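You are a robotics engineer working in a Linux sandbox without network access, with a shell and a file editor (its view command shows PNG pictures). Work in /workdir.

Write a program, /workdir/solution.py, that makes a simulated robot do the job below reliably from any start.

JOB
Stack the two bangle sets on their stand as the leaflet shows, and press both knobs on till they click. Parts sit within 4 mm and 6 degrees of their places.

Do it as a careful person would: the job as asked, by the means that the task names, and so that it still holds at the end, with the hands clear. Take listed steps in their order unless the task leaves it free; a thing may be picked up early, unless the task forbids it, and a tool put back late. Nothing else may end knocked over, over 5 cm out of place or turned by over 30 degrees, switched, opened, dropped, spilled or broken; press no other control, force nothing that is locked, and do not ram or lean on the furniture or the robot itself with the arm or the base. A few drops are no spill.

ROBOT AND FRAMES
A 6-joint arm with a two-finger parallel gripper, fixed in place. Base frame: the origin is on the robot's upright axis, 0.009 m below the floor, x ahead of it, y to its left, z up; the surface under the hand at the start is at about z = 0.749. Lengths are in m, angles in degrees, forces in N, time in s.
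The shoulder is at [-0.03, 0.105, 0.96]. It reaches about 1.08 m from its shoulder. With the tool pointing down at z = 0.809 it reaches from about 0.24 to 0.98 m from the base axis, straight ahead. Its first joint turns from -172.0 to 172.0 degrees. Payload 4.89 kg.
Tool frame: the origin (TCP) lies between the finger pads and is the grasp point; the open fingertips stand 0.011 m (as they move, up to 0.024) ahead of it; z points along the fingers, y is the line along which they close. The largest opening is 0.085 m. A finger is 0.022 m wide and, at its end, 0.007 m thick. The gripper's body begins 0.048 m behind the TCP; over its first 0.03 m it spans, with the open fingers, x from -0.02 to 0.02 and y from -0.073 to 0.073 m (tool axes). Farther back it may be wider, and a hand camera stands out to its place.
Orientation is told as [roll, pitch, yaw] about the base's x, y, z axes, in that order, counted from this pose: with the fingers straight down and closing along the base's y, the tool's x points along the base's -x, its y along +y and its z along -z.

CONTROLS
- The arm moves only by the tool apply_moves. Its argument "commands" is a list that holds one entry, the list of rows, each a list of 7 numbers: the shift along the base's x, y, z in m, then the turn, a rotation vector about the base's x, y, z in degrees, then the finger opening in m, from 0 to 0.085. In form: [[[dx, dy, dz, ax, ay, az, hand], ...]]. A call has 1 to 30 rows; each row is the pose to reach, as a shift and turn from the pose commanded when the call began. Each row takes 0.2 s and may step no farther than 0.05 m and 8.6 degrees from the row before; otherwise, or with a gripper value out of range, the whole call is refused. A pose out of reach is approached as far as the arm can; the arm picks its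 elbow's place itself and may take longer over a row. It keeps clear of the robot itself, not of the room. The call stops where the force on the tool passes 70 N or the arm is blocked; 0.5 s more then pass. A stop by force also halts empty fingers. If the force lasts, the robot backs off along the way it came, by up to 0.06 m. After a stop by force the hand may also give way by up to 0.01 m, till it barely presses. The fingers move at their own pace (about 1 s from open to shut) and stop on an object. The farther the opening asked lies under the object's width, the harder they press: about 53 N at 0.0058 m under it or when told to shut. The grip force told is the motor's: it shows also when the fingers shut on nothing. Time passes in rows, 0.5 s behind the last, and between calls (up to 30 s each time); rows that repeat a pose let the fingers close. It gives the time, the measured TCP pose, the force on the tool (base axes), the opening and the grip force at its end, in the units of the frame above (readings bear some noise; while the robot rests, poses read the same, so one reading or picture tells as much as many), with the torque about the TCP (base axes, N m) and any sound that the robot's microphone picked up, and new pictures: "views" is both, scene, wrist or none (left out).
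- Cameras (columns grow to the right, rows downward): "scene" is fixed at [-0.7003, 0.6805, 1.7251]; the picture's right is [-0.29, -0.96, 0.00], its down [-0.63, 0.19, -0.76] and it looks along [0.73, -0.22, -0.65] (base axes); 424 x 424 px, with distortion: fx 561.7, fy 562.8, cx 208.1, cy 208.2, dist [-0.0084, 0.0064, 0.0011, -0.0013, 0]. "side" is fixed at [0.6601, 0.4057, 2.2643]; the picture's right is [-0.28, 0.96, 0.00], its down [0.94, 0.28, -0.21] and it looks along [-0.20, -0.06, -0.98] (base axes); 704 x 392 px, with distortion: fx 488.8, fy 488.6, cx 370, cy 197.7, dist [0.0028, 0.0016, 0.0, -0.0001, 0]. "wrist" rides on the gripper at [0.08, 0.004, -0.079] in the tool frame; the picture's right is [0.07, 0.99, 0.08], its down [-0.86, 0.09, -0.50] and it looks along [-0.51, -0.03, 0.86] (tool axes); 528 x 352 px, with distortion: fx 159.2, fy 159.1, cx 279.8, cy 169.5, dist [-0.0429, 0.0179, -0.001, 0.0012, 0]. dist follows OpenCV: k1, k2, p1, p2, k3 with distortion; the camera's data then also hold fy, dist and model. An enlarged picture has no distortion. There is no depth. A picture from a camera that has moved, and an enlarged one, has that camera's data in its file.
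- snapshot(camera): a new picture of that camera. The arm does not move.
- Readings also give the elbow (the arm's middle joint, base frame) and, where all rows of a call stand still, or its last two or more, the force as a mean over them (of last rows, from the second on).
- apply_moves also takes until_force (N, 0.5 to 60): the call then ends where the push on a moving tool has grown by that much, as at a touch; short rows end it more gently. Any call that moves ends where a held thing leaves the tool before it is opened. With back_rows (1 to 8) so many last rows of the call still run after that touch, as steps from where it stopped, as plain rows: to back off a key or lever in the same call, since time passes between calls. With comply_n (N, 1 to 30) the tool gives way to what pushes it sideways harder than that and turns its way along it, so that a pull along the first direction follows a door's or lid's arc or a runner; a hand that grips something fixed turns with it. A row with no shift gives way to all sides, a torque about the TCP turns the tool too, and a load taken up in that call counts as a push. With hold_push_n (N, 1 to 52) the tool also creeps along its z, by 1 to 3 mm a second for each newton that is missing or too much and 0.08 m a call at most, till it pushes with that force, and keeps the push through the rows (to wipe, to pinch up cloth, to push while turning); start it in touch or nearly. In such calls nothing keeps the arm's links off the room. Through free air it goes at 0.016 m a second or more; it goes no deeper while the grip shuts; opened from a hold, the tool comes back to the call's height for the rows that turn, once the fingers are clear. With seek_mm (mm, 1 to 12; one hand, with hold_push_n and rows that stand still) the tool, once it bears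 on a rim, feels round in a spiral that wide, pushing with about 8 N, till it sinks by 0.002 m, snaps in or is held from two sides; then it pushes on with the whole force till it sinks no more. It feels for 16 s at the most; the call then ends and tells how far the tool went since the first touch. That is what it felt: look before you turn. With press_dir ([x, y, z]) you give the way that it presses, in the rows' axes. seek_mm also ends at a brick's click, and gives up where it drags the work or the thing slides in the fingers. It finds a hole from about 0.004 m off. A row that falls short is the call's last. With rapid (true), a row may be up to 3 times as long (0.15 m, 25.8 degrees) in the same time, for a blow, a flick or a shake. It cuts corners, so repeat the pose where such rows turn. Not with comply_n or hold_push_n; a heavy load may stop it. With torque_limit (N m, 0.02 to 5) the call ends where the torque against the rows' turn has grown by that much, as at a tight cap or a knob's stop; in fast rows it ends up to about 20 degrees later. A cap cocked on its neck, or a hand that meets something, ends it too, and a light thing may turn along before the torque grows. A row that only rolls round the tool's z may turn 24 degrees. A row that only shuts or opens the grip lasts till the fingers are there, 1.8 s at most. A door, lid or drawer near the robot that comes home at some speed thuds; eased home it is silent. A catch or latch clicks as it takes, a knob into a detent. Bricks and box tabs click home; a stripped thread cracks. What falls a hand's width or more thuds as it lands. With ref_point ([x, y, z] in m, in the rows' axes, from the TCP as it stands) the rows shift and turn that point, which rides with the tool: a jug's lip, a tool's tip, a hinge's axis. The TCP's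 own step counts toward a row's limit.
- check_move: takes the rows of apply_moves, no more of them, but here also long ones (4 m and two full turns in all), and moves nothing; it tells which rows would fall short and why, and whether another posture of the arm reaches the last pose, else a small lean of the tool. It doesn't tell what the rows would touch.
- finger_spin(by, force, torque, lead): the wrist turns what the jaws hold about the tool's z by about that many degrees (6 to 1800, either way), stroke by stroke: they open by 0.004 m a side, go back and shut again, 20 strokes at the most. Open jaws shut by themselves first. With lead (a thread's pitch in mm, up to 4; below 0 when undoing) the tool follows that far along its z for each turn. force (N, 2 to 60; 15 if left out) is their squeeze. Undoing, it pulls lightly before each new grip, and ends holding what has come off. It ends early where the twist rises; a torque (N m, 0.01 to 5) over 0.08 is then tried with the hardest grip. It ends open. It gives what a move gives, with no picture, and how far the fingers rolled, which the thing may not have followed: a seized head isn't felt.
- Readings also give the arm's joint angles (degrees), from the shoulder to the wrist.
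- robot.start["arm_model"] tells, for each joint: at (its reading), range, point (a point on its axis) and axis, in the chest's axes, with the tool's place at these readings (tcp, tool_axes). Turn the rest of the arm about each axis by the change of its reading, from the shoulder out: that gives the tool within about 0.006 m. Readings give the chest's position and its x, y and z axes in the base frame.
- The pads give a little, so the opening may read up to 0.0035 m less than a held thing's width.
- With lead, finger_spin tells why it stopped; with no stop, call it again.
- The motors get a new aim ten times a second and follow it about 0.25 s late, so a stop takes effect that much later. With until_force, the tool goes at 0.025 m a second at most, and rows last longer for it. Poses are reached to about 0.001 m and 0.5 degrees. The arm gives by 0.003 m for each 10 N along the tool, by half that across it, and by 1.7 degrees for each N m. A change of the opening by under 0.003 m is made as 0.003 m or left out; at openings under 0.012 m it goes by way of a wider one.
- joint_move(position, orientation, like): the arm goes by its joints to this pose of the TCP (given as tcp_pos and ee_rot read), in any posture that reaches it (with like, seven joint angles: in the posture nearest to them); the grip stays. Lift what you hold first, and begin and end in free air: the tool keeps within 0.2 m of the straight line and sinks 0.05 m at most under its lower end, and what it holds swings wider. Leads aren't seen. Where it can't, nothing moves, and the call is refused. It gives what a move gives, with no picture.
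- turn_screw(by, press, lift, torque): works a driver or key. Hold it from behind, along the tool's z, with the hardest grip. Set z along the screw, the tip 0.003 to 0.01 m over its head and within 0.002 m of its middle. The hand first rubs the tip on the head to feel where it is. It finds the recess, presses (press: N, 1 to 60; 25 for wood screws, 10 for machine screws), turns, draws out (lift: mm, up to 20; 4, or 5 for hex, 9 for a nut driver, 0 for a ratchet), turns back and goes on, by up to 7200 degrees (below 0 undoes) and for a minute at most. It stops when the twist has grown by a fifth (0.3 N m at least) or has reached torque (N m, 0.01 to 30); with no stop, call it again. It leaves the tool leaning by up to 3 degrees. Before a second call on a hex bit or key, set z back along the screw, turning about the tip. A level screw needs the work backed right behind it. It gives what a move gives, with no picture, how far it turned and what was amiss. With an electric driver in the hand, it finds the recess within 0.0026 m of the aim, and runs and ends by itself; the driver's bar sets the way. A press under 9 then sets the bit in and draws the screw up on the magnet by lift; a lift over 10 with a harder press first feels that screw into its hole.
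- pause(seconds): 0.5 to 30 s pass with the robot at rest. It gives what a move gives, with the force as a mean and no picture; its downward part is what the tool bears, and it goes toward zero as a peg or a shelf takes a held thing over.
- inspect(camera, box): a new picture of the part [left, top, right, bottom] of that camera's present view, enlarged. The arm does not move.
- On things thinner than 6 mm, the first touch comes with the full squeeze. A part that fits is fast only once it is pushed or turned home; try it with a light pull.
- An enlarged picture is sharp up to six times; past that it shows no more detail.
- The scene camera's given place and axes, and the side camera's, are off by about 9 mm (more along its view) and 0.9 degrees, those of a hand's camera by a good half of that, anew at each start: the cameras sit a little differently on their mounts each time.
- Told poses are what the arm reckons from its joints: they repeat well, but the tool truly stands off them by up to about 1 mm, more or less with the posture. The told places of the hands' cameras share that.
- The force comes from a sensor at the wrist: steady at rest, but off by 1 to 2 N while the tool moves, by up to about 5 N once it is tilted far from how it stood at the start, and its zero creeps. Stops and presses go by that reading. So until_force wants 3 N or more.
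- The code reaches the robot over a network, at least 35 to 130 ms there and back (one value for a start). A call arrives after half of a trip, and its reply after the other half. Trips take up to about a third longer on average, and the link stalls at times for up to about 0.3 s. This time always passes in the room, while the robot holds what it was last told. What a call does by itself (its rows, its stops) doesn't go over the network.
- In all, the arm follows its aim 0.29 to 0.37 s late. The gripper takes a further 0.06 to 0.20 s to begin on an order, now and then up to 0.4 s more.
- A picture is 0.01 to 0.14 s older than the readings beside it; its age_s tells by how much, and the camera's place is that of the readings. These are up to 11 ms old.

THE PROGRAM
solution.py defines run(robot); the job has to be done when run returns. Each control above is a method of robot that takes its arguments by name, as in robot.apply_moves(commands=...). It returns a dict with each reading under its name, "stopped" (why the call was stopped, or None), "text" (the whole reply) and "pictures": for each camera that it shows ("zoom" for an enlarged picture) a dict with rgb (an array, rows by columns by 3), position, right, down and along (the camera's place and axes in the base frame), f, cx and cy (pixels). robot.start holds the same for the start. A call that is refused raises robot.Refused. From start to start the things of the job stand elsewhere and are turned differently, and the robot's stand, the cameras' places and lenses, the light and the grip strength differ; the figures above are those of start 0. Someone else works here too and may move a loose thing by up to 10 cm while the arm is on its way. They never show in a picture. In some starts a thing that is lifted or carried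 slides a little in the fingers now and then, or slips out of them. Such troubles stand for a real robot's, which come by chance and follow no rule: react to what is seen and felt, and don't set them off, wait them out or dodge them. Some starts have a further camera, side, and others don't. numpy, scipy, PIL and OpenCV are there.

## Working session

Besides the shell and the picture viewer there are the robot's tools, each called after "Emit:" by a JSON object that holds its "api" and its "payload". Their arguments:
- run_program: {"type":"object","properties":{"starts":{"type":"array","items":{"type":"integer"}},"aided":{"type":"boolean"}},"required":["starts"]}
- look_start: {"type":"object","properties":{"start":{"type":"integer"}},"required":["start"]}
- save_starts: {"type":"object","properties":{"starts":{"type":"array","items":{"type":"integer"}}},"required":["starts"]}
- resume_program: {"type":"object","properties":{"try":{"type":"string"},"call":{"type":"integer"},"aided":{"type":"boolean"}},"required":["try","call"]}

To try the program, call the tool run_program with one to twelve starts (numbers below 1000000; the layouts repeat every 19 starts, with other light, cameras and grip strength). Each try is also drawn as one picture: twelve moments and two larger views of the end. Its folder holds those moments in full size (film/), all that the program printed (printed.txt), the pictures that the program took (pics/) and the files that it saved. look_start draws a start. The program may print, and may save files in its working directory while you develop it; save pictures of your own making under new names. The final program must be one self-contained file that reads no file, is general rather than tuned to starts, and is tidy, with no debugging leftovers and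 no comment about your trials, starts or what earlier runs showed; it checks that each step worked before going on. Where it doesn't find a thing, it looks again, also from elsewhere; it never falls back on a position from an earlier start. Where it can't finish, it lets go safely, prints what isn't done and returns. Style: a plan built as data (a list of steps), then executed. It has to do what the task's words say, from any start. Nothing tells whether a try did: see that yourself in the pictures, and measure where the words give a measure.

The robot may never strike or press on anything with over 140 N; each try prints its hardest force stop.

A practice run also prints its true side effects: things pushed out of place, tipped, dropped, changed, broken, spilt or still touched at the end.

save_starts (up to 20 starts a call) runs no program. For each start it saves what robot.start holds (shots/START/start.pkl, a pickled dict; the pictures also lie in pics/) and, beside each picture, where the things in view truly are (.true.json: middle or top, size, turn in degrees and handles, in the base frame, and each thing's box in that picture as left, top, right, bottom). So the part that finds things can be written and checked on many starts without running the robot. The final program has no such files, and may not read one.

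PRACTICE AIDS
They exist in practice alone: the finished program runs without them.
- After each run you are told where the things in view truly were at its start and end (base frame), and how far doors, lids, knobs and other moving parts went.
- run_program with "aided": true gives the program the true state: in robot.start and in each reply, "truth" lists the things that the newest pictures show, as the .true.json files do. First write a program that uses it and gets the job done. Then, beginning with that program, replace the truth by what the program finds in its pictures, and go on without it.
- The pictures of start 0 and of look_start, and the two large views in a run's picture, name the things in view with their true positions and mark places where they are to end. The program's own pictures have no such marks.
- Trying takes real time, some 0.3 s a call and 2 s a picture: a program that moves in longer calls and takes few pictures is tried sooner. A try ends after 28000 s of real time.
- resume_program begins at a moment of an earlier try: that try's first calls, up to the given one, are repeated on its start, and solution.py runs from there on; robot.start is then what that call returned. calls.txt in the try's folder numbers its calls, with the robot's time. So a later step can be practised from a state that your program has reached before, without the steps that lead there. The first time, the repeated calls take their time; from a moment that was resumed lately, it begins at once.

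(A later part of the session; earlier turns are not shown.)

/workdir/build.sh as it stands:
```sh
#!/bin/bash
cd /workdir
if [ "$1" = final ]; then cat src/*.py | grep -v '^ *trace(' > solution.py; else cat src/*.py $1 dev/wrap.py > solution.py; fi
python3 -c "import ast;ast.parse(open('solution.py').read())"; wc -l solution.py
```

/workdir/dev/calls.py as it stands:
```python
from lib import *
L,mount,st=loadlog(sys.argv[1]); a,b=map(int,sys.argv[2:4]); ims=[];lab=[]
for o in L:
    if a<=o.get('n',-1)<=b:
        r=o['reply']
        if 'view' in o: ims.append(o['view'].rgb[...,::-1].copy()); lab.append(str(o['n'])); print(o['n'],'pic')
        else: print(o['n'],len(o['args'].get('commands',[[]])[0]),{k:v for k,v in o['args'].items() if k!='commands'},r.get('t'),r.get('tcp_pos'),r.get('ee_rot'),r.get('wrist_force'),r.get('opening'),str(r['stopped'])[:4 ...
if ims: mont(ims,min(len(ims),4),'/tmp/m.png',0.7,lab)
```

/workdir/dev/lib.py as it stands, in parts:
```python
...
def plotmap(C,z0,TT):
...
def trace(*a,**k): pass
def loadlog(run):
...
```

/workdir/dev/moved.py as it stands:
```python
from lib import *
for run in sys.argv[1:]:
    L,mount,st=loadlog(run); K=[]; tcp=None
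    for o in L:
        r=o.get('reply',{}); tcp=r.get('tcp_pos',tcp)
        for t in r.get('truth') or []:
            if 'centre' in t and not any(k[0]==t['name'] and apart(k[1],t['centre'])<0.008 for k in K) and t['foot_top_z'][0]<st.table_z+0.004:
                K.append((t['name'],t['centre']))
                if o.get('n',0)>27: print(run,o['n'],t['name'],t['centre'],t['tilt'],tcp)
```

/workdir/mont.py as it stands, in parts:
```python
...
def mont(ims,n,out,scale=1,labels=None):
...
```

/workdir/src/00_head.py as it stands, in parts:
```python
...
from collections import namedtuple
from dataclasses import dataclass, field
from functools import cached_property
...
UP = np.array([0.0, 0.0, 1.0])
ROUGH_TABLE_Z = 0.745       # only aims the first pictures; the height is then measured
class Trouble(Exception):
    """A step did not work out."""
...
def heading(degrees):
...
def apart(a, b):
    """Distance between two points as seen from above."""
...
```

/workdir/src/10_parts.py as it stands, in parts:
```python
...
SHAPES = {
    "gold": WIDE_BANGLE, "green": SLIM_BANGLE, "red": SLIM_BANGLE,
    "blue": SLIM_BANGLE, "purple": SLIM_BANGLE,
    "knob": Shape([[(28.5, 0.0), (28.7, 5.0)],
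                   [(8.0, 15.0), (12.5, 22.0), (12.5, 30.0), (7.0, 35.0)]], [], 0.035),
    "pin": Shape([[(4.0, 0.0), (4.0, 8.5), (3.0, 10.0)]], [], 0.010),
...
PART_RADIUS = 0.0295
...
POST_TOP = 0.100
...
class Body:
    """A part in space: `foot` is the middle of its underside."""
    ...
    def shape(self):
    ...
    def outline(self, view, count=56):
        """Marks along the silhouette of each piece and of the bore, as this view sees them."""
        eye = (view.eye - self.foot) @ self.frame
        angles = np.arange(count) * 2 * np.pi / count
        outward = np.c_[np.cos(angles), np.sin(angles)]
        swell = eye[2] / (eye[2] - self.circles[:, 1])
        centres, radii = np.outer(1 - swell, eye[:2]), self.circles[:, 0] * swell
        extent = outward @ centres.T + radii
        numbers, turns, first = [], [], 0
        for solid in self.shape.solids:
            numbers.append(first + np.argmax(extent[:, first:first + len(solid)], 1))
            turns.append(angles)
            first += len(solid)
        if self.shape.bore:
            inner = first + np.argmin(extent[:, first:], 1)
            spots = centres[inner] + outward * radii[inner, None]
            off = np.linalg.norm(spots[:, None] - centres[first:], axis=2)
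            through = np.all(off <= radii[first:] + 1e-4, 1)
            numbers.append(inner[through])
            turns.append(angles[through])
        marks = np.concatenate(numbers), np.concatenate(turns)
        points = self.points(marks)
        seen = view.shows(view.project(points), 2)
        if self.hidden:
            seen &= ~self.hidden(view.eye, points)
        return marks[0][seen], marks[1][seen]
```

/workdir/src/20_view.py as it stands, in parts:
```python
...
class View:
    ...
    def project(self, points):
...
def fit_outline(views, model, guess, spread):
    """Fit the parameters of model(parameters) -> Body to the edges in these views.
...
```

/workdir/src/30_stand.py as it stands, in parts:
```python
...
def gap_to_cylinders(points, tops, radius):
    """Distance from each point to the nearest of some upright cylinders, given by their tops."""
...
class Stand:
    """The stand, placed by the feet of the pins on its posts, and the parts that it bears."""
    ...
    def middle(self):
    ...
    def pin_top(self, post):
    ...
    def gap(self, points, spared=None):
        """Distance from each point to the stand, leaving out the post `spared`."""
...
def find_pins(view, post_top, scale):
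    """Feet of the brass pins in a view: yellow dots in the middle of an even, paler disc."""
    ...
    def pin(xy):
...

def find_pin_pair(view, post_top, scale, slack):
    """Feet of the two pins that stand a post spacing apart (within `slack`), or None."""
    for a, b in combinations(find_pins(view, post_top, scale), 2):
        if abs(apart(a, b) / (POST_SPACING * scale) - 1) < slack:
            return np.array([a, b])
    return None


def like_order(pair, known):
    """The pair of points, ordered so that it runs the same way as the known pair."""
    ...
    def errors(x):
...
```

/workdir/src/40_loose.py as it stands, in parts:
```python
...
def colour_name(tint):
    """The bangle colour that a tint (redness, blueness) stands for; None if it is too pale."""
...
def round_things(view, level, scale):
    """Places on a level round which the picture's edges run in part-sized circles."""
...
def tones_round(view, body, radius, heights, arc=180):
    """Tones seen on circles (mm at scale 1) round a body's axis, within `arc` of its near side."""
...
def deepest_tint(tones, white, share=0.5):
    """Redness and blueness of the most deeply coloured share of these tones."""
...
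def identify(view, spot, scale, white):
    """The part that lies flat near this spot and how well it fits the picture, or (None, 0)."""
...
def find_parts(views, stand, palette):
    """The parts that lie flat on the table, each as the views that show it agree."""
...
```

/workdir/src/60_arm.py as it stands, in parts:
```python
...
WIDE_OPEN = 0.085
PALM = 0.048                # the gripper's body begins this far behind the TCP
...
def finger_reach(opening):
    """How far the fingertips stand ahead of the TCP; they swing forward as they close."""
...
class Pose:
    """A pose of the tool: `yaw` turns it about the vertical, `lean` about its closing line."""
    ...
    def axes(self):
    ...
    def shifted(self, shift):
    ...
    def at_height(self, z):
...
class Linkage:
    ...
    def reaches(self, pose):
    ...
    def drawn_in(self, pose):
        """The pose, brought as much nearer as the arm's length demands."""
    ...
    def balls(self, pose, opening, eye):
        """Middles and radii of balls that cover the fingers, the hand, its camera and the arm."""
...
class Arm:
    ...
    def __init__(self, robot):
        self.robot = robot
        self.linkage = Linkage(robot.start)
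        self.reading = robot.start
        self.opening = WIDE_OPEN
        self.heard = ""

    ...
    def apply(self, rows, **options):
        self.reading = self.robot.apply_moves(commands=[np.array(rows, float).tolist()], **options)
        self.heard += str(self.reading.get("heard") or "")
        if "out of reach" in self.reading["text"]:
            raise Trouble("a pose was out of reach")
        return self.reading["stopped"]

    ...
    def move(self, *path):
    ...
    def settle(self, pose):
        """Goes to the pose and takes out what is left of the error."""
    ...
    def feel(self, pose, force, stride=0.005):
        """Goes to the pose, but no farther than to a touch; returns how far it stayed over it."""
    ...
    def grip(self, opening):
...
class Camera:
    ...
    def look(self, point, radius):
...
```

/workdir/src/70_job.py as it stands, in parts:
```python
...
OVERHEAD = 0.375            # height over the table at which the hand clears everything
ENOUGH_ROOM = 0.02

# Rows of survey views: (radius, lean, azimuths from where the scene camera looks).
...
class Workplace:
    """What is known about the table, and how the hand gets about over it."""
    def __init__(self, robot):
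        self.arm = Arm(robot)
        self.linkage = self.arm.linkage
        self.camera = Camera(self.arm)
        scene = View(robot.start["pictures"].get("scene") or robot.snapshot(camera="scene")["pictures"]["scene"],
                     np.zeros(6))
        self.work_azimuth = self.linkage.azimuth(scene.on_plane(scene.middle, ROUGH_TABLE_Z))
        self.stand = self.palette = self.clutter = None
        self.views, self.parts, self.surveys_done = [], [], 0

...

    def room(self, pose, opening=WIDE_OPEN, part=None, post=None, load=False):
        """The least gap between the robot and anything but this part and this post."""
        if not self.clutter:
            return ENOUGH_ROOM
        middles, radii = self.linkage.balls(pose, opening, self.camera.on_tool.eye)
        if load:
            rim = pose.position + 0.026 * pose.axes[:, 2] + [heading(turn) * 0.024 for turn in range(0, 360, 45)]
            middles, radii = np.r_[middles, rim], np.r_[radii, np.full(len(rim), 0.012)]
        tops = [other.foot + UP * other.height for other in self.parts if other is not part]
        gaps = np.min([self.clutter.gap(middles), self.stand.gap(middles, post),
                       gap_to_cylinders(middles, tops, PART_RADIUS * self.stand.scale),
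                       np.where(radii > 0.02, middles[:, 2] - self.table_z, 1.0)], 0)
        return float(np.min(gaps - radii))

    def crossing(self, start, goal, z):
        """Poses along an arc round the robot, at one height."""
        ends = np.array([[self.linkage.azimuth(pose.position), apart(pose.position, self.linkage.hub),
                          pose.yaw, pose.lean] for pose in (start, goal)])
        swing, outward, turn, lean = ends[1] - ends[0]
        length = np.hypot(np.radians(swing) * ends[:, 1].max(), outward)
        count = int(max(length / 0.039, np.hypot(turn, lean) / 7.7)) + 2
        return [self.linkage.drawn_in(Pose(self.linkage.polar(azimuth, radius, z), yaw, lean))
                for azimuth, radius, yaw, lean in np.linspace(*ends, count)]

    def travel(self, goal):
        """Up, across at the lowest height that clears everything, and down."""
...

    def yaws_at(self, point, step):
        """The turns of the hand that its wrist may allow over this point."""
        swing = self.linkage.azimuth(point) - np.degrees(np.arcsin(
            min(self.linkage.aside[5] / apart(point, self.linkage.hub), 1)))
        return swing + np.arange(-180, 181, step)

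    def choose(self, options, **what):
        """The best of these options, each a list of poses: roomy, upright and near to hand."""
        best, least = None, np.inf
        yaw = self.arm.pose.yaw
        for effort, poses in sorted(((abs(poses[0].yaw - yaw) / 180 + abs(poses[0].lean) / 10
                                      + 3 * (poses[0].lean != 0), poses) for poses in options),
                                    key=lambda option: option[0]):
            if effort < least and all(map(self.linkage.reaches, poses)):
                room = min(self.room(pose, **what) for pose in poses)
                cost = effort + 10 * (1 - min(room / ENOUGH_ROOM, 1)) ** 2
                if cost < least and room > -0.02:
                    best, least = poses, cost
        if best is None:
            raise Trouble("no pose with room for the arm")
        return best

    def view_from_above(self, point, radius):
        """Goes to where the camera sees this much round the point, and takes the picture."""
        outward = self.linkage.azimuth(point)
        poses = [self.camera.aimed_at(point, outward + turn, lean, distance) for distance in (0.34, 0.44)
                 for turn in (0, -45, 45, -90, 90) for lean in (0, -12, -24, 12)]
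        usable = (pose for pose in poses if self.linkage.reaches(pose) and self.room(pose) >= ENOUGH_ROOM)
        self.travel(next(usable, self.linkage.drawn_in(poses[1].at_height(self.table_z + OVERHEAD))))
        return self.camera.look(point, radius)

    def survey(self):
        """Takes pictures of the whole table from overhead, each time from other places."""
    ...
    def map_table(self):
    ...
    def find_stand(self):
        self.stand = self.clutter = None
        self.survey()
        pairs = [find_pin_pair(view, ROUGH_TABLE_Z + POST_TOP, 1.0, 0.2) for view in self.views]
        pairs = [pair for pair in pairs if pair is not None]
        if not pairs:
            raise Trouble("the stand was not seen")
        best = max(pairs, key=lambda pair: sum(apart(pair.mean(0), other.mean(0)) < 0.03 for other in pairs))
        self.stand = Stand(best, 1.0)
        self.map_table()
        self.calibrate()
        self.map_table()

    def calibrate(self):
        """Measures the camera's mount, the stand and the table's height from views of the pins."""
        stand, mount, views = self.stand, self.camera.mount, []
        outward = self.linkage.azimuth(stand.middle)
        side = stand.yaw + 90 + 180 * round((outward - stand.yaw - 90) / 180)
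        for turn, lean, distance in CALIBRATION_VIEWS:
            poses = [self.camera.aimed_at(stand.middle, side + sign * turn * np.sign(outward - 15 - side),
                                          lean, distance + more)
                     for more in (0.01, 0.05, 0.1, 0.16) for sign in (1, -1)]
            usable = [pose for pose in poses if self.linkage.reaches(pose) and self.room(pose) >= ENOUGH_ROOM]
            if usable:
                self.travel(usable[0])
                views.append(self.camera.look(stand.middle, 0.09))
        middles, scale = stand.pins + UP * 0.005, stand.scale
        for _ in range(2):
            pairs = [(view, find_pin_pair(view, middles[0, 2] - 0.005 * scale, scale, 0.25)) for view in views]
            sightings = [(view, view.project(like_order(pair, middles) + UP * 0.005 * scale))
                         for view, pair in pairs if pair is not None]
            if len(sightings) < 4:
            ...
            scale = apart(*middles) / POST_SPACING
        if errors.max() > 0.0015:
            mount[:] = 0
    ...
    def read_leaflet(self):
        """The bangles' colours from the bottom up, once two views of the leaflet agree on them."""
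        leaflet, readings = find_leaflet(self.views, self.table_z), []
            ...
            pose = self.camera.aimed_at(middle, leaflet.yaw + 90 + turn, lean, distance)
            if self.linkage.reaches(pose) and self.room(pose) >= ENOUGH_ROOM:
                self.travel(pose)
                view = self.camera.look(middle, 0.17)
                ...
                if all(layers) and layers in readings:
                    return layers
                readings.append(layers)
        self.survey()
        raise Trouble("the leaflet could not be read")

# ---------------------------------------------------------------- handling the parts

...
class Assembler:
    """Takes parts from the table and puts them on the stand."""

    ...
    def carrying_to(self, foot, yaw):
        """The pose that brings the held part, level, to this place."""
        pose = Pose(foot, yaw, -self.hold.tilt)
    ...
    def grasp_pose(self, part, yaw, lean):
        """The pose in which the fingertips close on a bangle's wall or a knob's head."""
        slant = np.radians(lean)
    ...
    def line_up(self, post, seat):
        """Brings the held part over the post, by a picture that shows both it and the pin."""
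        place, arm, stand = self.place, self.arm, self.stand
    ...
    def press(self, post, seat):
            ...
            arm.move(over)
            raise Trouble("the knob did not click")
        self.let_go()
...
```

```bash
cd /workdir && python3 - <<'E'
s=open('src/10_parts.py').read()
s=s.replace("[(28.5, 0.0), (28.7, 5.0)]","[(28.3, 0.0), (28.45, 5.0)]")
a=s.index("        numbers, turns, first = [], [], 0"); b=s.index("        marks = np.concatenate(numbers)")
s=s[:a]+'''
        def within(rim):
            """Whether each mark on this rim lies inside each of the circles, as seen."""
            spots = centres[rim] + outward * radii[rim, None]
            return np.linalg.norm(spots[:, None] - centres, axis=2) <= radii + 1e-4

        numbers, turns, first = [], [], 0
        bore = len(self.circles) - len(self.shape.bore)
        for solid in self.shape.solids:
            rim = first + np.argmax(extent[:, first:first + len(solid)], 1)
            first += len(solid)
            bare = ~within(rim)[:, first:bore].any(1)
            numbers.append(rim[bare])
            turns.append(angles[bare])
        if self.shape.bore:
            rim = bore + np.argmin(extent[:, bore:], 1)
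            through = within(rim)[:, bore:].all(1)
            numbers.append(rim[through])
            turns.append(angles[through])
'''+s[b:]
open('src/10_parts.py','w').write(s)

s=open('src/70_job.py').read()
a=s.index("# ---------------------------------------------------------------- handling the parts")
s=s[:a].rstrip()+'''

    def find_stand_again(self):
        """Finds the stand near its last place, by the pins or the knobs on its posts."""
        stand = self.stand
        for shift in (0, 0.08, -0.08):
            view = self.view_from_above(stand.middle + heading(stand.yaw + 90) * shift, 0.17)
            knobs = [identify(view, spot, stand.scale, self.palette.white)[0]
                     for spot in round_things(view, stand.middle[2], stand.scale)]
            tops = (find_pins(view, stand.middle[2], stand.scale)
                    + [knob.foot for knob in knobs if knob and knob.kind == "knob"])
            pair = post_pair(tops, stand.scale, 0.04)
            if pair is not None:
                stand.pins = like_order(pair, stand.pins)
                return
        raise Trouble("the stand was not found again")

    def search(self, point):
        """Brings up to date the parts that lie round this point."""
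        view = self.view_from_above(at_height(point, self.table_z), 0.17)
        seen = find_parts([view], self.stand, self.palette)
        self.parts = seen + [part for part in self.parts
                             if all(apart(part.foot, other.foot) > 0.03 for other in seen)]

    def look_again(self, part):
        """Brings a part up to date from where the hand is; None if it is no longer there."""
        view = self.camera.look(part.foot, 0.055)
        seen = [other for other in find_parts([view], self.stand, self.palette)
                if apart(other.foot, part.foot) < 0.03]
        self.parts = [other for other in self.parts if other is not part] + seen
        same = [other for other in seen if other.kind == part.kind and apart(other.foot, part.foot) < 0.012]
        return same[0] if same else None

    def nearest_loose(self, kind):
        """The loose part of this kind that lies nearest to the stand."""
        if not any(part.kind == kind for part in self.parts):
            self.survey()
            self.map_table()
        parts = [part for part in self.parts if part.kind == kind]
        if not parts:
            raise Trouble("no such part was seen on the table")
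        return min(parts, key=lambda part: apart(part.foot, self.stand.middle))

    def rise(self, height):
        """Lifts the hand to at least this height over the table."""
        if self.arm.pose.position[2] < self.table_z + height - 0.002:
            self.arm.move(self.linkage.drawn_in(self.arm.pose.at_height(self.table_z + height)))


'''
s=s.replace('''        pairs = [find_pin_pair(view, ROUGH_TABLE_Z + POST_TOP, 1.0, 0.2) for view in self.views]''','''        pairs = [post_pair(find_pins(view, ROUGH_TABLE_Z + POST_TOP, 1.0), 1.0, 0.2) for view in self.views]''')
s=s.replace('''            pairs = [(view, find_pin_pair(view, middles[0, 2] - 0.005 * scale, scale, 0.25)) for view in views]
            sightings = [(view, view.project(like_order(pair, middles) + UP * 0.005 * scale))
                         for view, pair in pairs if pair is not None]''','''            pairs = [post_pair(find_pins(view, middles[0, 2] - 0.005 * scale, scale), scale, 0.25) for view in views]
            sightings = [(view, view.project(like_order(pair, middles) + UP * 0.005 * scale))
                         for view, pair in zip(views, pairs) if pair is not None]''')
s=s.replace("ENOUGH_ROOM = 0.02\n","OVER_STAND = 0.18           # and at which it clears the stand\nENOUGH_ROOM = 0.02\n")
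s=s.replace("self.views, self.parts, self.surveys_done = [], [], 0","self.views, self.parts, self.layers = [], [], []\n        self.surveys_done = 0")
s=s.replace('''"""The bangles' colours from the bottom up, once two views of the leaflet agree on them."""''','''"""Reads the bangles' colours, from the bottom up, till two views agree on them."""''')
s=s.replace("                    return layers\n","                    self.layers = layers\n                    return\n")
s=s.replace("        if best is None:\n            raise Trouble(\"no pose","        trace(\"choose\", cost=least, lean=best and best[0].lean)\n        if best is None:\n            raise Trouble(\"no pose")
s=s.replace("        self.calibrate()\n        self.map_table()\n","        self.calibrate()\n        self.map_table()\n        trace(\"stand\", place=self)\n")
s=s.replace("                readings.append(layers)\n","                trace(\"leaflet\", layers=layers)\n                readings.append(layers)\n")
s=s.replace("        if errors.max() > 0.0015:","        trace(\"cal\", errors=errors)\n        if errors.max() > 0.0015:")
open('src/70_job.py','w').write(s)
s=open('src/30_stand.py').read()
a=s.index("def find_pin_pair"); b=s.index("        if abs(apart(a, b)")
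s=s[:a]+'''def post_pair(points, scale, slack):
    """Two of these points that stand a post spacing apart (within `slack`), or None."""
    for a, b in combinations(points, 2):
'''+s[b:]
open('src/30_stand.py','w').write(s)
open('dev/lib.py','a').write("def find_pin_pair(v,z,s,k): return post_pair(find_pins(v,z,s),s,k)\n")
E
cat > src/80_hands.py <<'E'
# ---------------------------------------------------------------- handling the parts

HEAD_WIDTH = 0.025          # of a knob, where it is held

# A part in the fingers: its foot in tool axes, and its tilt about the closing line.
Hold = namedtuple("Hold", "kind x y z tilt")


class Assembler:
    """Takes parts from the table and puts them on the stand."""

    def __init__(self, workplace):
        self.place = workplace
        self.arm, self.camera = workplace.arm, workplace.camera
        self.hold = None
        self.tries_with_hold = 0
        self.lost_at = None
        self.sizes_seen = []
        self.clicked = set()

    @property
    def stand(self):
        return self.place.stand

    def width(self, kind):
        return (HEAD_WIDTH if kind == "knob" else 2 * PART_RADIUS) * self.stand.scale

    def held_part(self, hold, pose):
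        axis = -Pose(pose.position, pose.yaw, pose.lean + hold.tilt).axes[:, 2]
        return Body(hold.kind, pose.position + pose.axes @ hold[1:4], self.stand.scale, axis)

    def carrying_to(self, foot, yaw):
        """The pose that brings the held part, level, to this place."""
        pose = Pose(foot, yaw, -self.hold.tilt)
        return pose.shifted(foot - self.held_part(self.hold, pose).foot)

    def grasp_pose(self, part, yaw, lean):
        """The pose in which the fingertips close on a bangle's wall or a knob's head."""
        if part.kind == "knob":
            height, over_ground, corner = 0.026, 0.013, 0.0
        else:
            height, over_ground, corner = part.shape.height / 2, 0.003, 0.006 * np.clip(lean / 25, -1, 1)
        pose, slant = Pose(part.foot + part.axis * height * part.scale, yaw, lean), np.radians(abs(lean))
        overlap = (height * part.scale - over_ground - (0.011 - abs(corner)) * np.sin(slant)) / np.cos(slant)
        return pose.shifted(pose.axes @ [corner, 0, overlap - finger_reach(self.width(part.kind))])

    def pick(self, kind):
        """Grips a loose part, looking at it twice on the way down."""
        place, arm = self.place, self.arm
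        part = place.nearest_loose(kind)
        opening, spot = min(self.width(kind) + 0.02, WIDE_OPEN), part.foot
        grasps = [self.grasp_pose(part, yaw, lean) for lean in (0, 12, -12, 20, 27, 34, 42)
                  for yaw in place.yaws_at(spot)]
        grasp, _ = place.choose([[pose, pose.shifted(UP * 0.06)] for pose in grasps], opening=opening, part=part)
        arm.opening = WIDE_OPEN
        place.travel(place.linkage.drawn_in(grasp.at_height(place.table_z + OVER_STAND)))
        part = place.look_again(part)
        if part:
            arm.move(self.grasp_pose(part, grasp.yaw, grasp.lean).shifted(UP * 0.05))
            part = place.look_again(part)
        if not part:
            self.lost_at = spot
            raise Trouble("the part was no longer in its place")
        grasp = self.grasp_pose(part, grasp.yaw, grasp.lean)
        arm.opening = opening
        arm.settle(grasp.shifted(UP * 0.03))
        if arm.feel(grasp, 5) > 0.002 or abs(arm.grip(0) - self.width(kind)) > 0.004:
            arm.grip(opening)
            raise Trouble("the part was not gripped")
        self.hold = Hold(kind, *(part.foot - arm.pose.position) @ arm.pose.axes * [1, 0, 1], -grasp.lean)
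        self.tries_with_hold = 0
        place.parts.remove(part)

    def measure_hold(self, view):
        """Sees how the part lies in the fingers: still as it was, or slid and tilted."""
        pose, hold, half = self.arm.pose, self.hold, self.width(self.hold.kind) / 2
        size = np.median(self.sizes_seen or [1.0])

        def behind_fingers(eye, points):
            sight_lines = points + np.linspace(0, 0.6, 13)[:, None, None] * (eye - points)
            x, y, z = np.moveaxis((sight_lines - pose.position) @ pose.axes, 2, 0)
            return np.any((abs(x) < 0.013) & (abs(y) > half - 0.001) & (z < finger_reach(2 * half) + 0.002), 0)

        def part(x, y, z, tilt, size):
            return replace(self.held_part(Hold(hold.kind, x, y, z, tilt), pose),
                           scale=self.stand.scale * size, hidden=behind_fingers)

        (x, y, size_seen), matched = fit_outline([view], lambda p: part(*p[:2], hold.z, hold.tilt, p[2]),
                                                 [hold.x, hold.y, size], [0.002, 0.002, 0.02])
        trace("hold", hold=hold, dx=x - hold.x, y=y, size=size_seen, matched=matched, body=part(x, y, hold.z, hold.tilt, size_seen))
        if matched > 0.8 and abs(x - hold.x) < 0.001 and abs(size_seen - size) < 0.018:
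            self.hold = hold._replace(x=x, y=y)
            self.sizes_seen.append(size_seen)
            return
        fits = [fit_outline([view], lambda p: part(*p, size), np.add(hold[1:], [x, 0, z, tilt]),
                            [0.004, 0.001, 0.004, 10])
                for tilt, x, z in product((0, -15, 15), (0, -0.006, 0.006), (0, 0.006))]
        found, matched = max(fits, key=lambda fit: fit[1] - abs(fit[0][3] - hold.tilt) / 300)
        trace("slid", found=found, matched=matched, body=part(*found, size))
        if matched < 0.6:
            raise Trouble("the part was not seen clearly in the fingers")
        self.hold = Hold(hold.kind, *found)

    def lowered(self, post, seat, yaw):
        """The pose that brings the held part to its seat, or as near as the pin lets the palm."""
        top = self.stand.pin_top(post)
        pose = self.carrying_to(at_height(top, seat.foot[2] + 0.001), yaw)
        return pose.at_height(max(pose.position[2], top[2] - PALM + 0.003))

    def line_up(self, post, seat):
        """Brings the held part over the post, by a picture that shows both it and the pin."""
        place, arm, stand = self.place, self.arm, self.stand
        above = stand.pin_top(post) + UP * 0.012
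        sight, _, _ = place.choose(
            [[self.carrying_to(above + heading(yaw) * 0.05, yaw), self.carrying_to(above, yaw),
              self.lowered(post, seat, yaw)] for yaw in place.yaws_at(above)],
            opening=self.width(seat.kind) + 0.012, post=post)
        place.travel(sight)
        view = self.camera.look(above + heading(sight.yaw) * 0.025, 0.062)
        pins = [pin for pin in find_pins(view, stand.middle[2], stand.scale) if apart(pin, above) < 0.006]
        trace("pin", d=np.array([p - stand.pins[post] for p in pins]))
        if not pins:
            place.find_stand_again()
            raise Trouble("the stand was no longer in its place")
        stand.pins[post] = pins[0]
        self.measure_hold(view)
        arm.move(self.carrying_to(stand.pin_top(post) + UP * 0.012, sight.yaw))
        arm.settle(self.carrying_to(stand.pin_top(post) + UP * 0.004, sight.yaw))

    def let_go(self):
        self.arm.grip(self.width(self.hold.kind) + 0.012)
        self.hold = None
        self.place.rise(OVER_STAND)

    def set_down(self):
        """Puts the held part on the nearest free patch of the table."""
        place, arm = self.place, self.arm
        spots = place.clutter.free_spots[::5]
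        spots = spots[(place.gap(spots) > 0.07) & (np.linalg.norm(spots - place.linkage.hub, axis=1) < 0.85)]
        for spot in sorted(spots, key=lambda spot: apart(spot, arm.pose.position))[:40]:
            poses = [self.carrying_to(spot, yaw) for yaw in place.yaws_at(spot)]
            pose = place.first_usable(sorted(poses, key=lambda pose: abs(pose.yaw - arm.pose.yaw)), 0.005)
            if pose:
                place.travel(pose.shifted(UP * 0.05))
                arm.feel(pose.shifted(UP * -0.002), 4)
                self.lost_at = spot
                self.let_go()
                return
        raise Trouble("there is no free place to set the part down")

    def sits(self, seat):
        """Whether the camera, from over the post, sees this part in its seat."""
        view = self.camera.look(seat.foot, 0.05)
        if seat.kind == "knob":
            x, matched = fit_outline([view], lambda p: replace(seat, foot=seat.foot + [*p, 0]), [0, 0], [0.004, 0.004])
            trace("sits", x=x, matched=matched, body=seat)
            return matched > 0.6 and np.hypot(*x) < 0.003
        band = tones_round(view, seat, 28.7, [seat.shape.height * 850], arc=55)
        trace("sits", tint=deepest_tint(band, self.place.palette.white, 1.0), body=seat)
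        return colour_name(deepest_tint(band, self.place.palette.white, 1.0)) == seat.kind

    def go_over(self, post):
        top = at_height(self.stand.pins[post], self.place.table_z + OVER_STAND)
        self.arm.opening = WIDE_OPEN
        self.place.travel(*self.place.choose([[Pose(top, yaw)] for yaw in self.place.yaws_at(top)]))

    def add(self, kind, post):
        """Puts a part of this kind on the post and sees that it sits there."""
        place, arm, stack = self.place, self.arm, self.stand.stacks[post]
        if self.hold and self.tries_with_hold >= 2:
            self.set_down()
        if self.lost_at is not None:
            place.search(self.lost_at)
            self.lost_at = None
        if not self.hold:
            self.pick(kind)
        self.tries_with_hold += 1
        seat = self.stand.seat(kind, post, len(stack))
        self.line_up(post, seat)
        down = self.lowered(post, seat, arm.pose.yaw)
        short = arm.feel(down, 5, 0.002 if kind == "knob" else 0.005)
        if kind == "knob" and 0.002 < short < 0.007:
            short = arm.feel(down, 12, 0.002)
        trace("down", short=short)
        if short > 0.003:
            raise Trouble("the part did not go down on its post")
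        self.let_go()
        if not self.sits(self.stand.seat(kind, post, len(stack))):
            self.lost_at = seat.foot
            raise Trouble("the part is not in its seat")
        stack.append(kind)

    def press(self, post):
        """Presses on the knob with the shut fingertips, harder each time, till it clicks."""
        place, arm = self.place, self.arm
        if arm.clicks == len(self.clicked):
            top = self.stand.pins[post] + UP * (SHAPES["knob"].height * self.stand.scale + finger_reach(0))
            home, = place.choose([[Pose(top, yaw)] for yaw in place.yaws_at(top)], opening=0, post=post)
            place.travel(home.shifted(UP * 0.025))
            arm.grip(0)
            arm.settle(home.shifted(UP * 0.01))
            for force in (6, 14, 25, 40, 58):
                if arm.clicks == len(self.clicked):
                    arm.feel(home.shifted(UP * -(0.004 + 0.0004 * force)), force, 0.0015)
                    trace("press", force=force, short=arm.pose.position[2] - home.position[2], clicks=arm.clicks)
            arm.move(home.shifted(UP * 0.03))
            arm.opening = WIDE_OPEN
        if arm.clicks == len(self.clicked):
            place.find_stand_again()
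            raise Trouble("the knob did not click")
        self.clicked.add(post)

    def recover(self):
        """After a trouble: notes a part that has left the fingers, and lifts the hand clear."""
        arm = self.arm
        if self.hold and arm.grip(0) < self.width(self.hold.kind) - 0.008:
            self.hold, self.lost_at = None, arm.pose.position
        self.place.rise(OVER_STAND)
        if not self.hold:
            arm.opening = WIDE_OPEN

    def withdraw(self):
        """Leaves the hand empty and well clear of everything."""
        if self.hold:
            self.set_down()
        self.arm.opening = WIDE_OPEN
        self.place.rise(OVERHEAD)


E
cat > src/90_plan.py <<'E'
# ---------------------------------------------------------------- the plan

Step = namedtuple("Step", "title action arguments", defaults=[()])
ATTEMPTS = 8


def opening_plan(place):
    return [Step("find and measure the stand", place.find_stand),
            Step("read the leaflet", place.read_leaflet)]


def assembly_plan(hands, layers):
    """The leaflet's steps: each layer on both posts, then the knobs."""
    plan = [Step(f"put a {colour} bangle on post {post + 1} as layer {number}", hands.add, (colour, post))
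            for number, colour in enumerate(layers, 1) for post in (0, 1)]
    for post in (0, 1):
        plan += [Step(f"set a knob on post {post + 1}", hands.add, ("knob", post)),
                 Step(f"press the knob on post {post + 1} till it clicks", hands.press, (post,))]
    return plan


def execute(plan, hands):
    """Does the steps in order, trying each again after a trouble; returns those left undone."""
    for number, step in enumerate(plan):
        for attempt in range(ATTEMPTS):
            try:
                if attempt:
                    hands.recover()
                step.action(*step.arguments)
                break
            except (Trouble, hands.arm.robot.Refused) as trouble:
                trace("TROUBLE", step=step.title, why=str(trouble))
                print(f"{step.title}: {trouble}")
        else:
            return [undone.title for undone in plan[number:]]
    return []


def run(robot):
    place = Workplace(robot)
    hands = Assembler(place)
    undone = execute(opening_plan(place), hands)
    if undone:
        undone.append("stack the bangles and press the knobs on")
    else:
        undone = execute(assembly_plan(hands, place.layers), hands)
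    undone += execute([Step("lift the hand", hands.recover), Step("clear the hand", hands.withdraw)], hands)
    print("Not done: " + "; ".join(undone) if undone else "Done: " + ", ".join(place.layers) + " and both knobs.")
E
python3 - <<'E'
s=open('/workdir/src/00_head.py').read().replace("import dataclass, field","import dataclass, field, replace"); open('/workdir/src/00_head.py','w').write(s)
s=open('/workdir/src/60_arm.py').read()
s=s.replace('self.heard = ""','self.clicks = 0').replace('''self.heard += str(self.reading.get("heard") or "")''','''self.clicks += any(sound in str(self.reading.get("heard")) for sound in ("snap", "click"))''')
open('/workdir/src/60_arm.py','w').write(s)
s=open('/workdir/src/70_job.py').read()
a=s.index("    def room("); b=s.index("    def crossing")
s=s[:a]+'''    def gap(self, points, part=None, post=None):
        """Distance from each point to anything on the table but this part and this post."""
        tops = [other.foot + UP * other.height for other in self.parts if other is not part]
        return np.min([self.clutter.gap(points), self.stand.gap(points, post),
                       gap_to_cylinders(points, tops, PART_RADIUS * self.stand.scale)], 0)

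    def room(self, pose, opening=WIDE_OPEN, load=False, **spared):
        """The least gap that the robot, with its load, leaves in this pose."""
        if not self.clutter:
            return ENOUGH_ROOM
        middles, radii = self.linkage.balls(pose, opening, self.camera.on_tool.eye)
        if load:
            rim = pose.position + 0.026 * pose.axes[:, 2] + [heading(turn) * 0.024 for turn in range(0, 360, 45)]
            middles, radii = np.r_[middles, rim], np.r_[radii, np.full(len(rim), 0.012)]
        over_table = np.where(radii > 0.02, middles[:, 2] - self.table_z, 1.0)    # fingers may come near it
        return float(np.min(np.minimum(self.gap(middles, **spared), over_table) - radii))

    def first_usable(self, poses, room=ENOUGH_ROOM):
        return next((pose for pose in poses if self.linkage.reaches(pose) and self.room(pose) >= room), None)

'''+s[b:]
s=s.replace("def yaws_at(self, point, step):","def yaws_at(self, point):").replace("np.arange(-180, 181, step)","np.arange(-180, 181, 10)")
s=s.replace('''        usable = (pose for pose in poses if self.linkage.reaches(pose) and self.room(pose) >= ENOUGH_ROOM)
        self.travel(next(usable, self.linkage.drawn_in(poses[1].at_height(self.table_z + OVERHEAD))))''','''        self.travel(self.first_usable(poses) or self.linkage.drawn_in(poses[1].at_height(self.table_z + OVERHEAD)))''')
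s=s.replace('''            usable = [pose for pose in poses if self.linkage.reaches(pose) and self.room(pose) >= ENOUGH_ROOM]
            if usable:
                self.travel(usable[0])''','''            pose = self.first_usable(poses)
            if pose:
                self.travel(pose)''')
s=s.replace("            if self.linkage.reaches(pose) and self.room(pose) >= ENOUGH_ROOM:\n","            if self.first_usable([pose]):\n")
open('/workdir/src/70_job.py','w').write(s)
E
./build.sh
```

```text
1408 solution.py
```

Emit:
{"api": "run_program", "payload": {"starts": [6,9,13,17], "aided": true}}

```text
start 6: the program ran to its end; ended at 460 s after 283 calls; force stops 0; side effects: none; picture: runs/010_start6/film.png
truly, at the start (base frame, m): bangle stand middle [0.57, 0.351, 0.795], turned -60.0 degrees; gold bangle middle [0.387, 0.496, 0.747], turned 126.0 degrees; gold bangle middle [0.722, 0.046, 0.747], turned -14.0 degrees; green bangle middle [0.642, 0.464, 0.746], turned 119.0 degrees; green bangle middle [0.33, 0.701, 0.746], turned -139.0 degrees; red bangle middle [0.733, 0.292, 0.746], turned -55.0 degrees; red bangle middle [0.488, 0.255, 0.746], turned 93.0 degrees; green bangle middle [0.613, 0.733, 0.746], turned 72.0 degrees; green bangle middle [0.787, 0.123, 0.746], turned -168.0 degrees; gold bangle middle [0.495, 0.573, 0.747], turned 15.0 degrees; gold bangle middle [0.313, 0.585, 0.747], turned -83.0 degrees; stand knob middle [0.225, 0.457, 0.757], turned -9.0 degrees; stand knob middle [0.658, 0.138, 0.757], turned 157.0 degrees; spray bottle middle [0.508, 0.041, 0.874], turned 173.0 degrees
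truly, at the end (base frame, m): bangle stand middle [0.57, 0.351, 0.795], turned -60.0 degrees; gold bangle middle [0.597, 0.303, 0.772], turned 130.0 degrees; gold bangle middle [0.598, 0.302, 0.828], turned -9.0 degrees; green bangle middle [0.597, 0.302, 0.786], turned 118.0 degrees; green bangle middle [0.542, 0.4, 0.813], turned -141.0 degrees; red bangle middle [0.542, 0.399, 0.8], turned -51.0 degrees; red bangle middle [0.598, 0.302, 0.8], turned 95.0 degrees; green bangle middle [0.599, 0.302, 0.813], turned 144.0 degrees; green bangle middle [0.542, 0.4, 0.786], turned 180.0 degrees; gold bangle middle [0.543, 0.399, 0.772], turned 9.0 degrees; gold bangle middle [0.542, 0.4, 0.828], turned -81.0 degrees; stand knob middle [0.542, 0.4, 0.859], turned -5.0 degrees; stand knob middle [0.598, 0.302, 0.859], turned 154.0 degrees; purple bangle middle [0.591, 0.606, 0.746], turned 177.0 degrees; leaflet middle [0.854, 0.531, 0.862], turned -54.0 degrees
set a knob on post 1: the part was not gripped
Done: gold, green, red, green, gold and both knobs.

start 9: the program ran to its end; ended at 548 s after 334 calls; force stops 0; side effects: none; picture: runs/010_start9/film.png
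truly, at the start (base frame, m): bangle stand middle [0.287, 0.577, 0.798], turned -36.0 degrees; gold bangle middle [0.481, 0.608, 0.75], turned -151.0 degrees; gold bangle middle [0.294, 0.727, 0.75], turned -55.0 degrees; green bangle middle [0.035, 0.803, 0.749], turned -131.0 degrees; green bangle middle [0.577, 0.382, 0.749], turned -58.0 degrees; red bangle middle [0.727, 0.363, 0.749], turned 48.0 degrees; red bangle middle [0.309, 0.426, 0.749], turned -98.0 degrees; green bangle middle [0.54, 0.473, 0.749], turned -116.0 degrees; green bangle middle [0.181, 0.428, 0.749], turned -65.0 degrees; gold bangle middle [0.012, 0.611, 0.75], turned 87.0 degrees; gold bangle middle [0.132, 0.966, 0.75], turned -38.0 degrees; stand knob middle [-0.08, 0.687, 0.76], turned -42.0 degrees; stand knob middle [0.38, 0.66, 0.76], turned 164.0 degrees
truly, at the end (base frame, m): bangle stand middle [0.287, 0.577, 0.798], turned -36.0 degrees; gold bangle middle [0.242, 0.609, 0.775], turned -153.0 degrees; gold bangle middle [0.332, 0.543, 0.775], turned -59.0 degrees; green bangle middle [0.331, 0.544, 0.815], turned -132.0 degrees; green bangle middle [0.241, 0.61, 0.815], turned -62.0 degrees; red bangle middle [0.241, 0.61, 0.802], turned 51.0 degrees; red bangle middle [0.332, 0.546, 0.802], turned -100.0 degrees; green bangle middle [0.242, 0.61, 0.789], turned -68.0 degrees; green bangle middle [0.332, 0.545, 0.789], turned -61.0 degrees; gold bangle middle [0.332, 0.544, 0.83], turned 89.0 degrees; gold bangle middle [0.241, 0.61, 0.83], turned 173.0 degrees; stand knob middle [0.242, 0.61, 0.862], turned -41.0 degrees; stand knob middle [0.332, 0.544, 0.862], turned 161.0 degrees; purple bangle middle [0.191, 0.853, 0.749], turned 140.0 degrees; leaflet middle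 [0.521, 0.808, 0.868], turned -35.0 degrees
put a gold bangle on post 1 as layer 1: stopped in row 5: the held thing left the tool; the commanded pose is now the measured one
put a gold bangle on post 1 as layer 5: the part was no longer in its place
put a gold bangle on post 2 as layer 5: the part did not go down on its post
put a gold bangle on post 2 as layer 5: the stand was no longer in its place
Done: gold, green, red, green, gold and both knobs.

start 13: the program ran to its end; ended at 526 s after 285 calls; force stops 0; side effects: none; picture: runs/010_start13/film.png
truly, at the start (base frame, m): bangle stand middle [0.737, 0.297, 0.788], turned -71.0 degrees; gold bangle middle [0.71, 0.062, 0.743], turned -44.0 degrees; gold bangle middle [0.948, 0.295, 0.743], turned -38.0 degrees; green bangle middle [0.766, 0.466, 0.742], turned 149.0 degrees; green bangle middle [0.944, 0.021, 0.742], turned -114.0 degrees; red bangle middle [0.543, 0.507, 0.742], turned 0.0 degrees; red bangle middle [0.849, 0.137, 0.742], turned 116.0 degrees; green bangle middle [1.073, 0.068, 0.742], turned 144.0 degrees; green bangle middle [0.836, 0.371, 0.742], turned -96.0 degrees; gold bangle middle [0.358, 0.483, 0.743], turned 6.0 degrees; gold bangle middle [0.669, 0.518, 0.743], turned 133.0 degrees; stand knob middle [0.686, 0.656, 0.752], turned 114.0 degrees; stand knob middle [0.641, 0.158, 0.752], turned 136.0 degrees
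truly, at the end (base frame, m): bangle stand middle [0.737, 0.297, 0.788], turned -71.0 degrees; gold bangle middle [0.71, 0.062, 0.743], turned -44.0 degrees; gold bangle middle [0.948, 0.295, 0.743], turned -38.0 degrees; green bangle middle [0.766, 0.466, 0.742], turned 149.0 degrees; green bangle middle [0.944, 0.021, 0.742], turned -114.0 degrees; red bangle middle [0.543, 0.507, 0.742], turned 0.0 degrees; red bangle middle [0.849, 0.137, 0.742], turned 116.0 degrees; green bangle middle [1.073, 0.068, 0.742], turned 144.0 degrees; green bangle middle [0.836, 0.371, 0.742], turned -96.0 degrees; gold bangle middle [0.358, 0.483, 0.743], turned 6.0 degrees; gold bangle middle [0.669, 0.518, 0.743], turned 133.0 degrees; stand knob middle [0.686, 0.656, 0.752], turned 114.0 degrees; stand knob middle [0.641, 0.158, 0.752], turned 136.0 degrees
find and measure the stand: the stand's pins were not seen often enough
find and measure the stand: the stand's pins were not seen often enough
find and measure the stand: the stand's pins were not seen often enough
find and measure the stand: the stand's pins were not seen often enough
find and measure the stand: the stand's pins were not seen often enough
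find and measure the stand: the stand's pins were not seen often enough
find and measure the stand: the stand's pins were not seen often enough
find and measure the stand: the stand's pins were not seen often enough
Not done: find and measure the stand; read the leaflet; stack the bangles and press the knobs on

start 17: the program ran to its end; ended at 756 s after 479 calls; force stops 0; side effects: none; picture: runs/010_start17/film.png
truly, at the start (base frame, m): bangle stand middle [0.401, 0.401, 0.795], turned -137.0 degrees; gold bangle middle [0.374, 0.562, 0.75], turned 40.0 degrees; gold bangle middle [0.587, 0.474, 0.75], turned 131.0 degrees; green bangle middle [0.334, 0.786, 0.748], turned -13.0 degrees; green bangle middle [0.786, 0.033, 0.748], turned 170.0 degrees; red bangle middle [0.874, 0.155, 0.748], turned -52.0 degrees; red bangle middle [0.499, 0.624, 0.748], turned -132.0 degrees; green bangle middle [0.196, 0.785, 0.748], turned 110.0 degrees; green bangle middle [0.476, 0.073, 0.748], turned -12.0 degrees; gold bangle middle [0.192, 0.645, 0.75], turned 109.0 degrees; gold bangle middle [0.628, 0.233, 0.75], turned 112.0 degrees; stand knob middle [0.409, 0.904, 0.759], turned -48.0 degrees; stand knob middle [0.397, 0.19, 0.759], turned 150.0 degrees
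truly, at the end (base frame, m): bangle stand middle [0.401, 0.401, 0.795], turned -137.0 degrees; gold bangle middle [0.363, 0.364, 0.773], turned 35.0 degrees; gold bangle middle [0.44, 0.437, 0.773], turned 166.0 degrees; green bangle middle [0.44, 0.437, 0.786], turned 1.0 degrees; green bangle middle [0.44, 0.437, 0.811], turned 173.0 degrees; red bangle middle [0.441, 0.436, 0.799], turned -38.0 degrees; red bangle middle [0.362, 0.365, 0.799], turned -133.0 degrees; green bangle middle [0.363, 0.364, 0.811], turned 111.0 degrees; green bangle middle [0.363, 0.365, 0.786], turned -16.0 degrees; gold bangle middle [0.44, 0.436, 0.825], turned 107.0 degrees; gold bangle middle [0.363, 0.364, 0.825], turned 115.0 degrees; stand knob middle [0.44, 0.437, 0.856], turned -93.0 degrees; stand knob middle [0.363, 0.365, 0.855], turned 155.0 degrees
set a knob on post 2: the part is not in its seat
set a knob on post 2: no such part was seen on the table
set a knob on post 2: no such part was seen on the table
set a knob on post 2: no such part was seen on the table
set a knob on post 2: no such part was seen on the table
set a knob on post 2: no such part was seen on the table
set a knob on post 2: no such part was seen on the table
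set a knob on post 2: no such part was seen on the table
Not done: set a knob on post 2; press the knob on post 2 till it clicks
```

```bash
cd /workdir; head -3 runs/010_start13/trace.txt | cut -c1-150; grep -E '!!|slid|TROUBLE|lean=[^0]' runs/010_start9/trace.txt | cut -c1-170; grep -m1 -B7 'did not go down' runs/010_start9/trace.txt | cut -c1-150; echo; grep -m1 -B7 'not in its seat' runs/010_start17/trace.txt | cut -c1-150; grep -hE 'press f|lean=[^0]' runs/010_start6/trace.txt; python3 dev/calls.py 010_start9 49 57; python3 dev/moved.py 010_start9 010_start6
```

```text
[32] TROUBLE step=find and measure the stand why=the stand's pins were not seen often enough
[71] TROUBLE step=find and measure the stand why=the stand's pins were not seen often enough
[103] TROUBLE step=find and measure the stand why=the stand's pins were not seen often enough
[40] choose cost=4.4829 lean=-12
[49] choose cost=4.2344 lean=-12
[50] !! t=89.0 stopped in row 5: the held thing left the tool; the commanded pose is now the measured one heard=None op=0.0141 p=[0.3116, 0.703, 0.8888] []
[50] TROUBLE step=put a gold bangle on post 1 as layer 1 why=stopped in row 5: the held thing left the tool; the commanded pose is now the measured one
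[54] choose cost=4.5297 lean=-12
[63] choose cost=4.2351 lean=-12
[73] choose cost=4.8255 lean=-12
[82] choose cost=4.2208 lean=-12
[111] choose cost=5.8205 lean=-12
[118] choose cost=4.4695 lean=-12
[128] choose cost=4.7392 lean=12
[137] choose cost=4.2192 lean=12
[147] choose cost=9.5577 lean=12
[156] choose cost=4.2167 lean=12
[185] choose cost=6.046 lean=12
[194] choose cost=4.2184 lean=12
[208] TROUBLE step=put a gold bangle on post 1 as layer 5 why=the part was no longer in its place
[230] choose cost=7.9622 lean=42
[239] choose cost=7.2931 lean=42
[246] TROUBLE step=put a gold bangle on post 2 as layer 5 why=the part did not go down on its post
[248] choose cost=7.2018 lean=42
[252] TROUBLE step=put a gold bangle on post 2 as layer 5 why=the stand was no longer in its place
[304] !! t=498.9 stopped in row 7: the force on the tool changed by as much as was asked; the commanded pose now lies on the row's line, as far along as the tool got hear
[332] !! t=544.3 stopped in row 11: the force on the tool changed by as much as was asked; the commanded pose now lies on the row's line, as far along as the tool got hea
[227] down short=0.0003
[230] sits tint=[ 0.1424 -0.725 ]
[230] choose cost=7.9622 lean=42
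[239] choose cost=7.2931 lean=42
[241] pin d=[[0.0026 0.0028 0.    ]]
[241] hold hold=[ -0.0108  -0.       0.0231 -42.    ] dx=0.0001 y=-0.0008 size=1.0062 matched=0.9802
[246] down short=0.0149
[246] TROUBLE step=put a gold bangle on post 2 as layer 5 why=the part did not go down on its post

[251] press force=25 short=-0.0001 clicks=1
[252] choose cost=7.796 lean=42
[261] choose cost=7.4509 lean=42
[263] pin d=[[ 0.0001 -0.0002  0.    ]]
[263] hold hold=[ -0.0165   0.       0.0361 -42.    ] dx=0.0001 y=-0.0002 size=1.0077 matched=0.9777
[268] down short=0.0003
[271] sits x=[0.0003 0.0002] matched=0.5958
[271] TROUBLE step=set a knob on post 2 why=the part is not in its seat
[114] choose cost=4.2376 lean=12
[123] choose cost=4.2086 lean=12
[150] choose cost=7.385 lean=34
[160] choose cost=6.7987 lean=34
[224] choose cost=4.88 lean=12
[234] choose cost=4.6751 lean=12
[243] choose cost=4.2196 lean=12
[259] press force=6 short=0.0003 clicks=1
[281] press force=6 short=-0.0 clicks=2
49 2 {} 87.3 [0.2953, 0.7273, 0.7656] [0.0, -11.7, 21.9] [-0.4, 0.4, 0.0] 0.0588 None 
50 13 {} 89.0 [0.3116, 0.703, 0.8888] [0.3, -11.9, 21.6] [-1.2, -0.2, -0.2] 0.0141 stopped in row 5: the held thing left th 
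51 2 {} 90.2 [0.3116, 0.7029, 0.8888] [0.2, -11.8, 21.6] [-1.1, -0.4, 0.1] 0.0 None 
52 3 {} 91.5 [0.3116, 0.7028, 0.9213] [0.2, -11.8, 21.6] [-1.2, -0.2, -0.6] 0.0 None 
53 12 {} 94.7 [0.3128, 0.7148, 0.9989] [0.0, 0.0, 70.4] [-0.9, 0.3, -1.1] 0.0851 None 
54 pic
55 13 {} 98.3 [0.2957, 0.7223, 0.9211] [-0.2, -12.0, 11.7] [-0.4, -0.7, 0.4] 0.0851 None 
56 pic
57 5 {} 100.2 [0.2953, 0.7219, 0.815] [-0.2, -12.0, 11.7] [-1.1, -0.4, -0.9] 0.0851 None 
010_start9 207 gold bangle [0.064, 0.688, 0.75] 0 [0.0114, 0.6112, 0.8123]
010_start9 255 gold bangle [0.159, 0.511, 0.75] 0 [0.1587, 0.5172, 0.7649]
```

```bash
cd /workdir && cat >> dev/lib.py <<'E'
def replay(run,n=13):
    L,mount,st=loadlog(run)
    class R: start=L[0]['reply']; Refused=KeyError
    W=Workplace(R); W.camera.mount[:]=mount; W.views=[o['view'] for o in L if 'view' in o][:n]
    if st is None:
        pairs=[p for p in (find_pin_pair(v,0.845,1,0.2) for v in W.views) if p is not None]; print([p.mean(0)[:2] for p in pairs])
        st=Stand(max(pairs,key=lambda p:sum(apart(p.mean(0),q.mean(0))<0.03 for q in pairs)),1.0)
    W.stand=st; W.map_table()
    TT=list({(t['name'],tuple(np.round(t['centre'],2))):t for o in L[:30] for t in o.get('reply',{}).get('truth') or [] if 'centre' in t}.values())
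    return L,W,TT
E
cat > dev/t12.py <<'E'
from lib import *
ims=[]
for run in ('010_start13','010_start9','010_start17'):
    L,W,TT=replay(run); ims.append(plotmap(W.clutter,W.table_z,TT)[:450,100:]); H=Assembler(W)
    if '13' in run: P=[o['view'].rgb[...,::-1].copy() for o in L if 'view' in o and 27<=o['n']<=32]
    if 't9' in run: P+=[o['view'].rgb[...,::-1].copy() for o in L if 'view' in o and o['n'] in (241,250,252)]
    for p in W.parts:
        r=apart(p.foot,W.linkage.hub); out=[]
        for lean in (0,-12,12,20,27,34,42):
            b=(-1,0)
            for y in W.yaws_at(p.foot):
                g=H.grasp_pose(p,y,lean)
                if W.linkage.reaches(g) and W.linkage.reaches(g.shifted(UP*.06)):
                    m,rad=W.linkage.balls(g,H.width(p.kind)+0.02,W.camera.on_tool.eye); gp=np.minimum(W.gap(m,p),np.where(rad>.02,m[:,2]-W.table_z,1))-rad
                    b=max(b,(gp.min(),gp.argmin()))
            out.append('%d:%.0f/%d'%(lean,b[0]*1e3,b[1]) if b[0]>-1 else '-')
            if lean==0 and b[0]>0.012: break
        if len(out)>1: print(run,p.kind,'%.2f'%r,*out)
mont(ims+P,3,'/tmp/m.png',0.8)
E
timeout 300 python3 dev/t12.py
```

```text
[array([0.7289, 0.3031]), array([0.7353, 0.2874]), array([0.7377, 0.2972])]
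010_start13 red 0.80 0:7/47 -12:28/14 12:59/11 20:50/2 27:35/17 34:28/9 42:35/9
010_start13 knob 0.91 - - - - 27:59/3 34:62/3 42:62/6
010_start13 green 0.86 - - - 20:23/17 27:21/17 34:11/2 42:6/9
010_start13 gold 0.94 - - - - - 34:-10/14 42:5/14
010_start13 blue 0.94 - - - - - 34:35/2 42:40/3
010_start13 green 0.85 - -12:16/11 12:34/16 20:22/17 27:15/17 34:7/9 42:3/9
010_start13 purple 0.94 - - - - - 34:28/12 42:42/10
010_start13 green 1.01 - - - - - - -
010_start13 green 0.88 - - - 20:-43/47 27:-10/47 34:21/47 42:28/9
010_start9 red 0.49 0:-11/47 -12:14/1 12:23/8 20:20/10 27:21/10 34:37/9 42:37/3
010_start9 blue 0.75 0:3/54 -12:11/2 12:3/14 20:8/14 27:10/1 34:9/1 42:10/12
010_start9 gold 0.76 0:0/47 -12:23/12 12:14/6 20:15/9 27:14/2 34:15/6 42:8/2
010_start9 green 0.67 0:-3/44 -12:13/7 12:13/3 20:12/43 27:17/42 34:18/8 42:13/54
010_start9 green 0.64 0:-5/45 -12:12/43 12:12/43 20:11/42 27:-4/41 34:-17/42 42:-17/43
010_start9 red 0.76 0:-8/42 -12:6/43 12:6/43 20:2/42 27:-2/43 34:-3/42 42:-8/43
010_start9 purple 0.86 - - - 20:17/47 27:46/47 34:52/10 42:48/6
010_start9 gold 0.74 0:3/54 -12:17/9 12:4/12 20:5/12 27:7/13 34:16/14 42:18/12
010_start9 gold 0.97 - - - - - - 42:33/2
010_start17 red 0.83 - -12:50/14 12:63/6 20:61/6 27:59/6 34:55/6 42:49/6
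010_start17 blue 0.83 - -12:50/14 12:45/14 20:47/14 27:50/14 34:55/6 42:49/6
010_start17 purple 0.83 - -12:38/14 12:24/6 20:26/5 27:32/14 34:38/14 42:36/16
010_start17 green 0.83 - -12:50/14 12:63/6 20:61/6 27:59/6 34:55/6 42:49/6
010_start17 knob 0.97 - - - - - - 42:62/6
```

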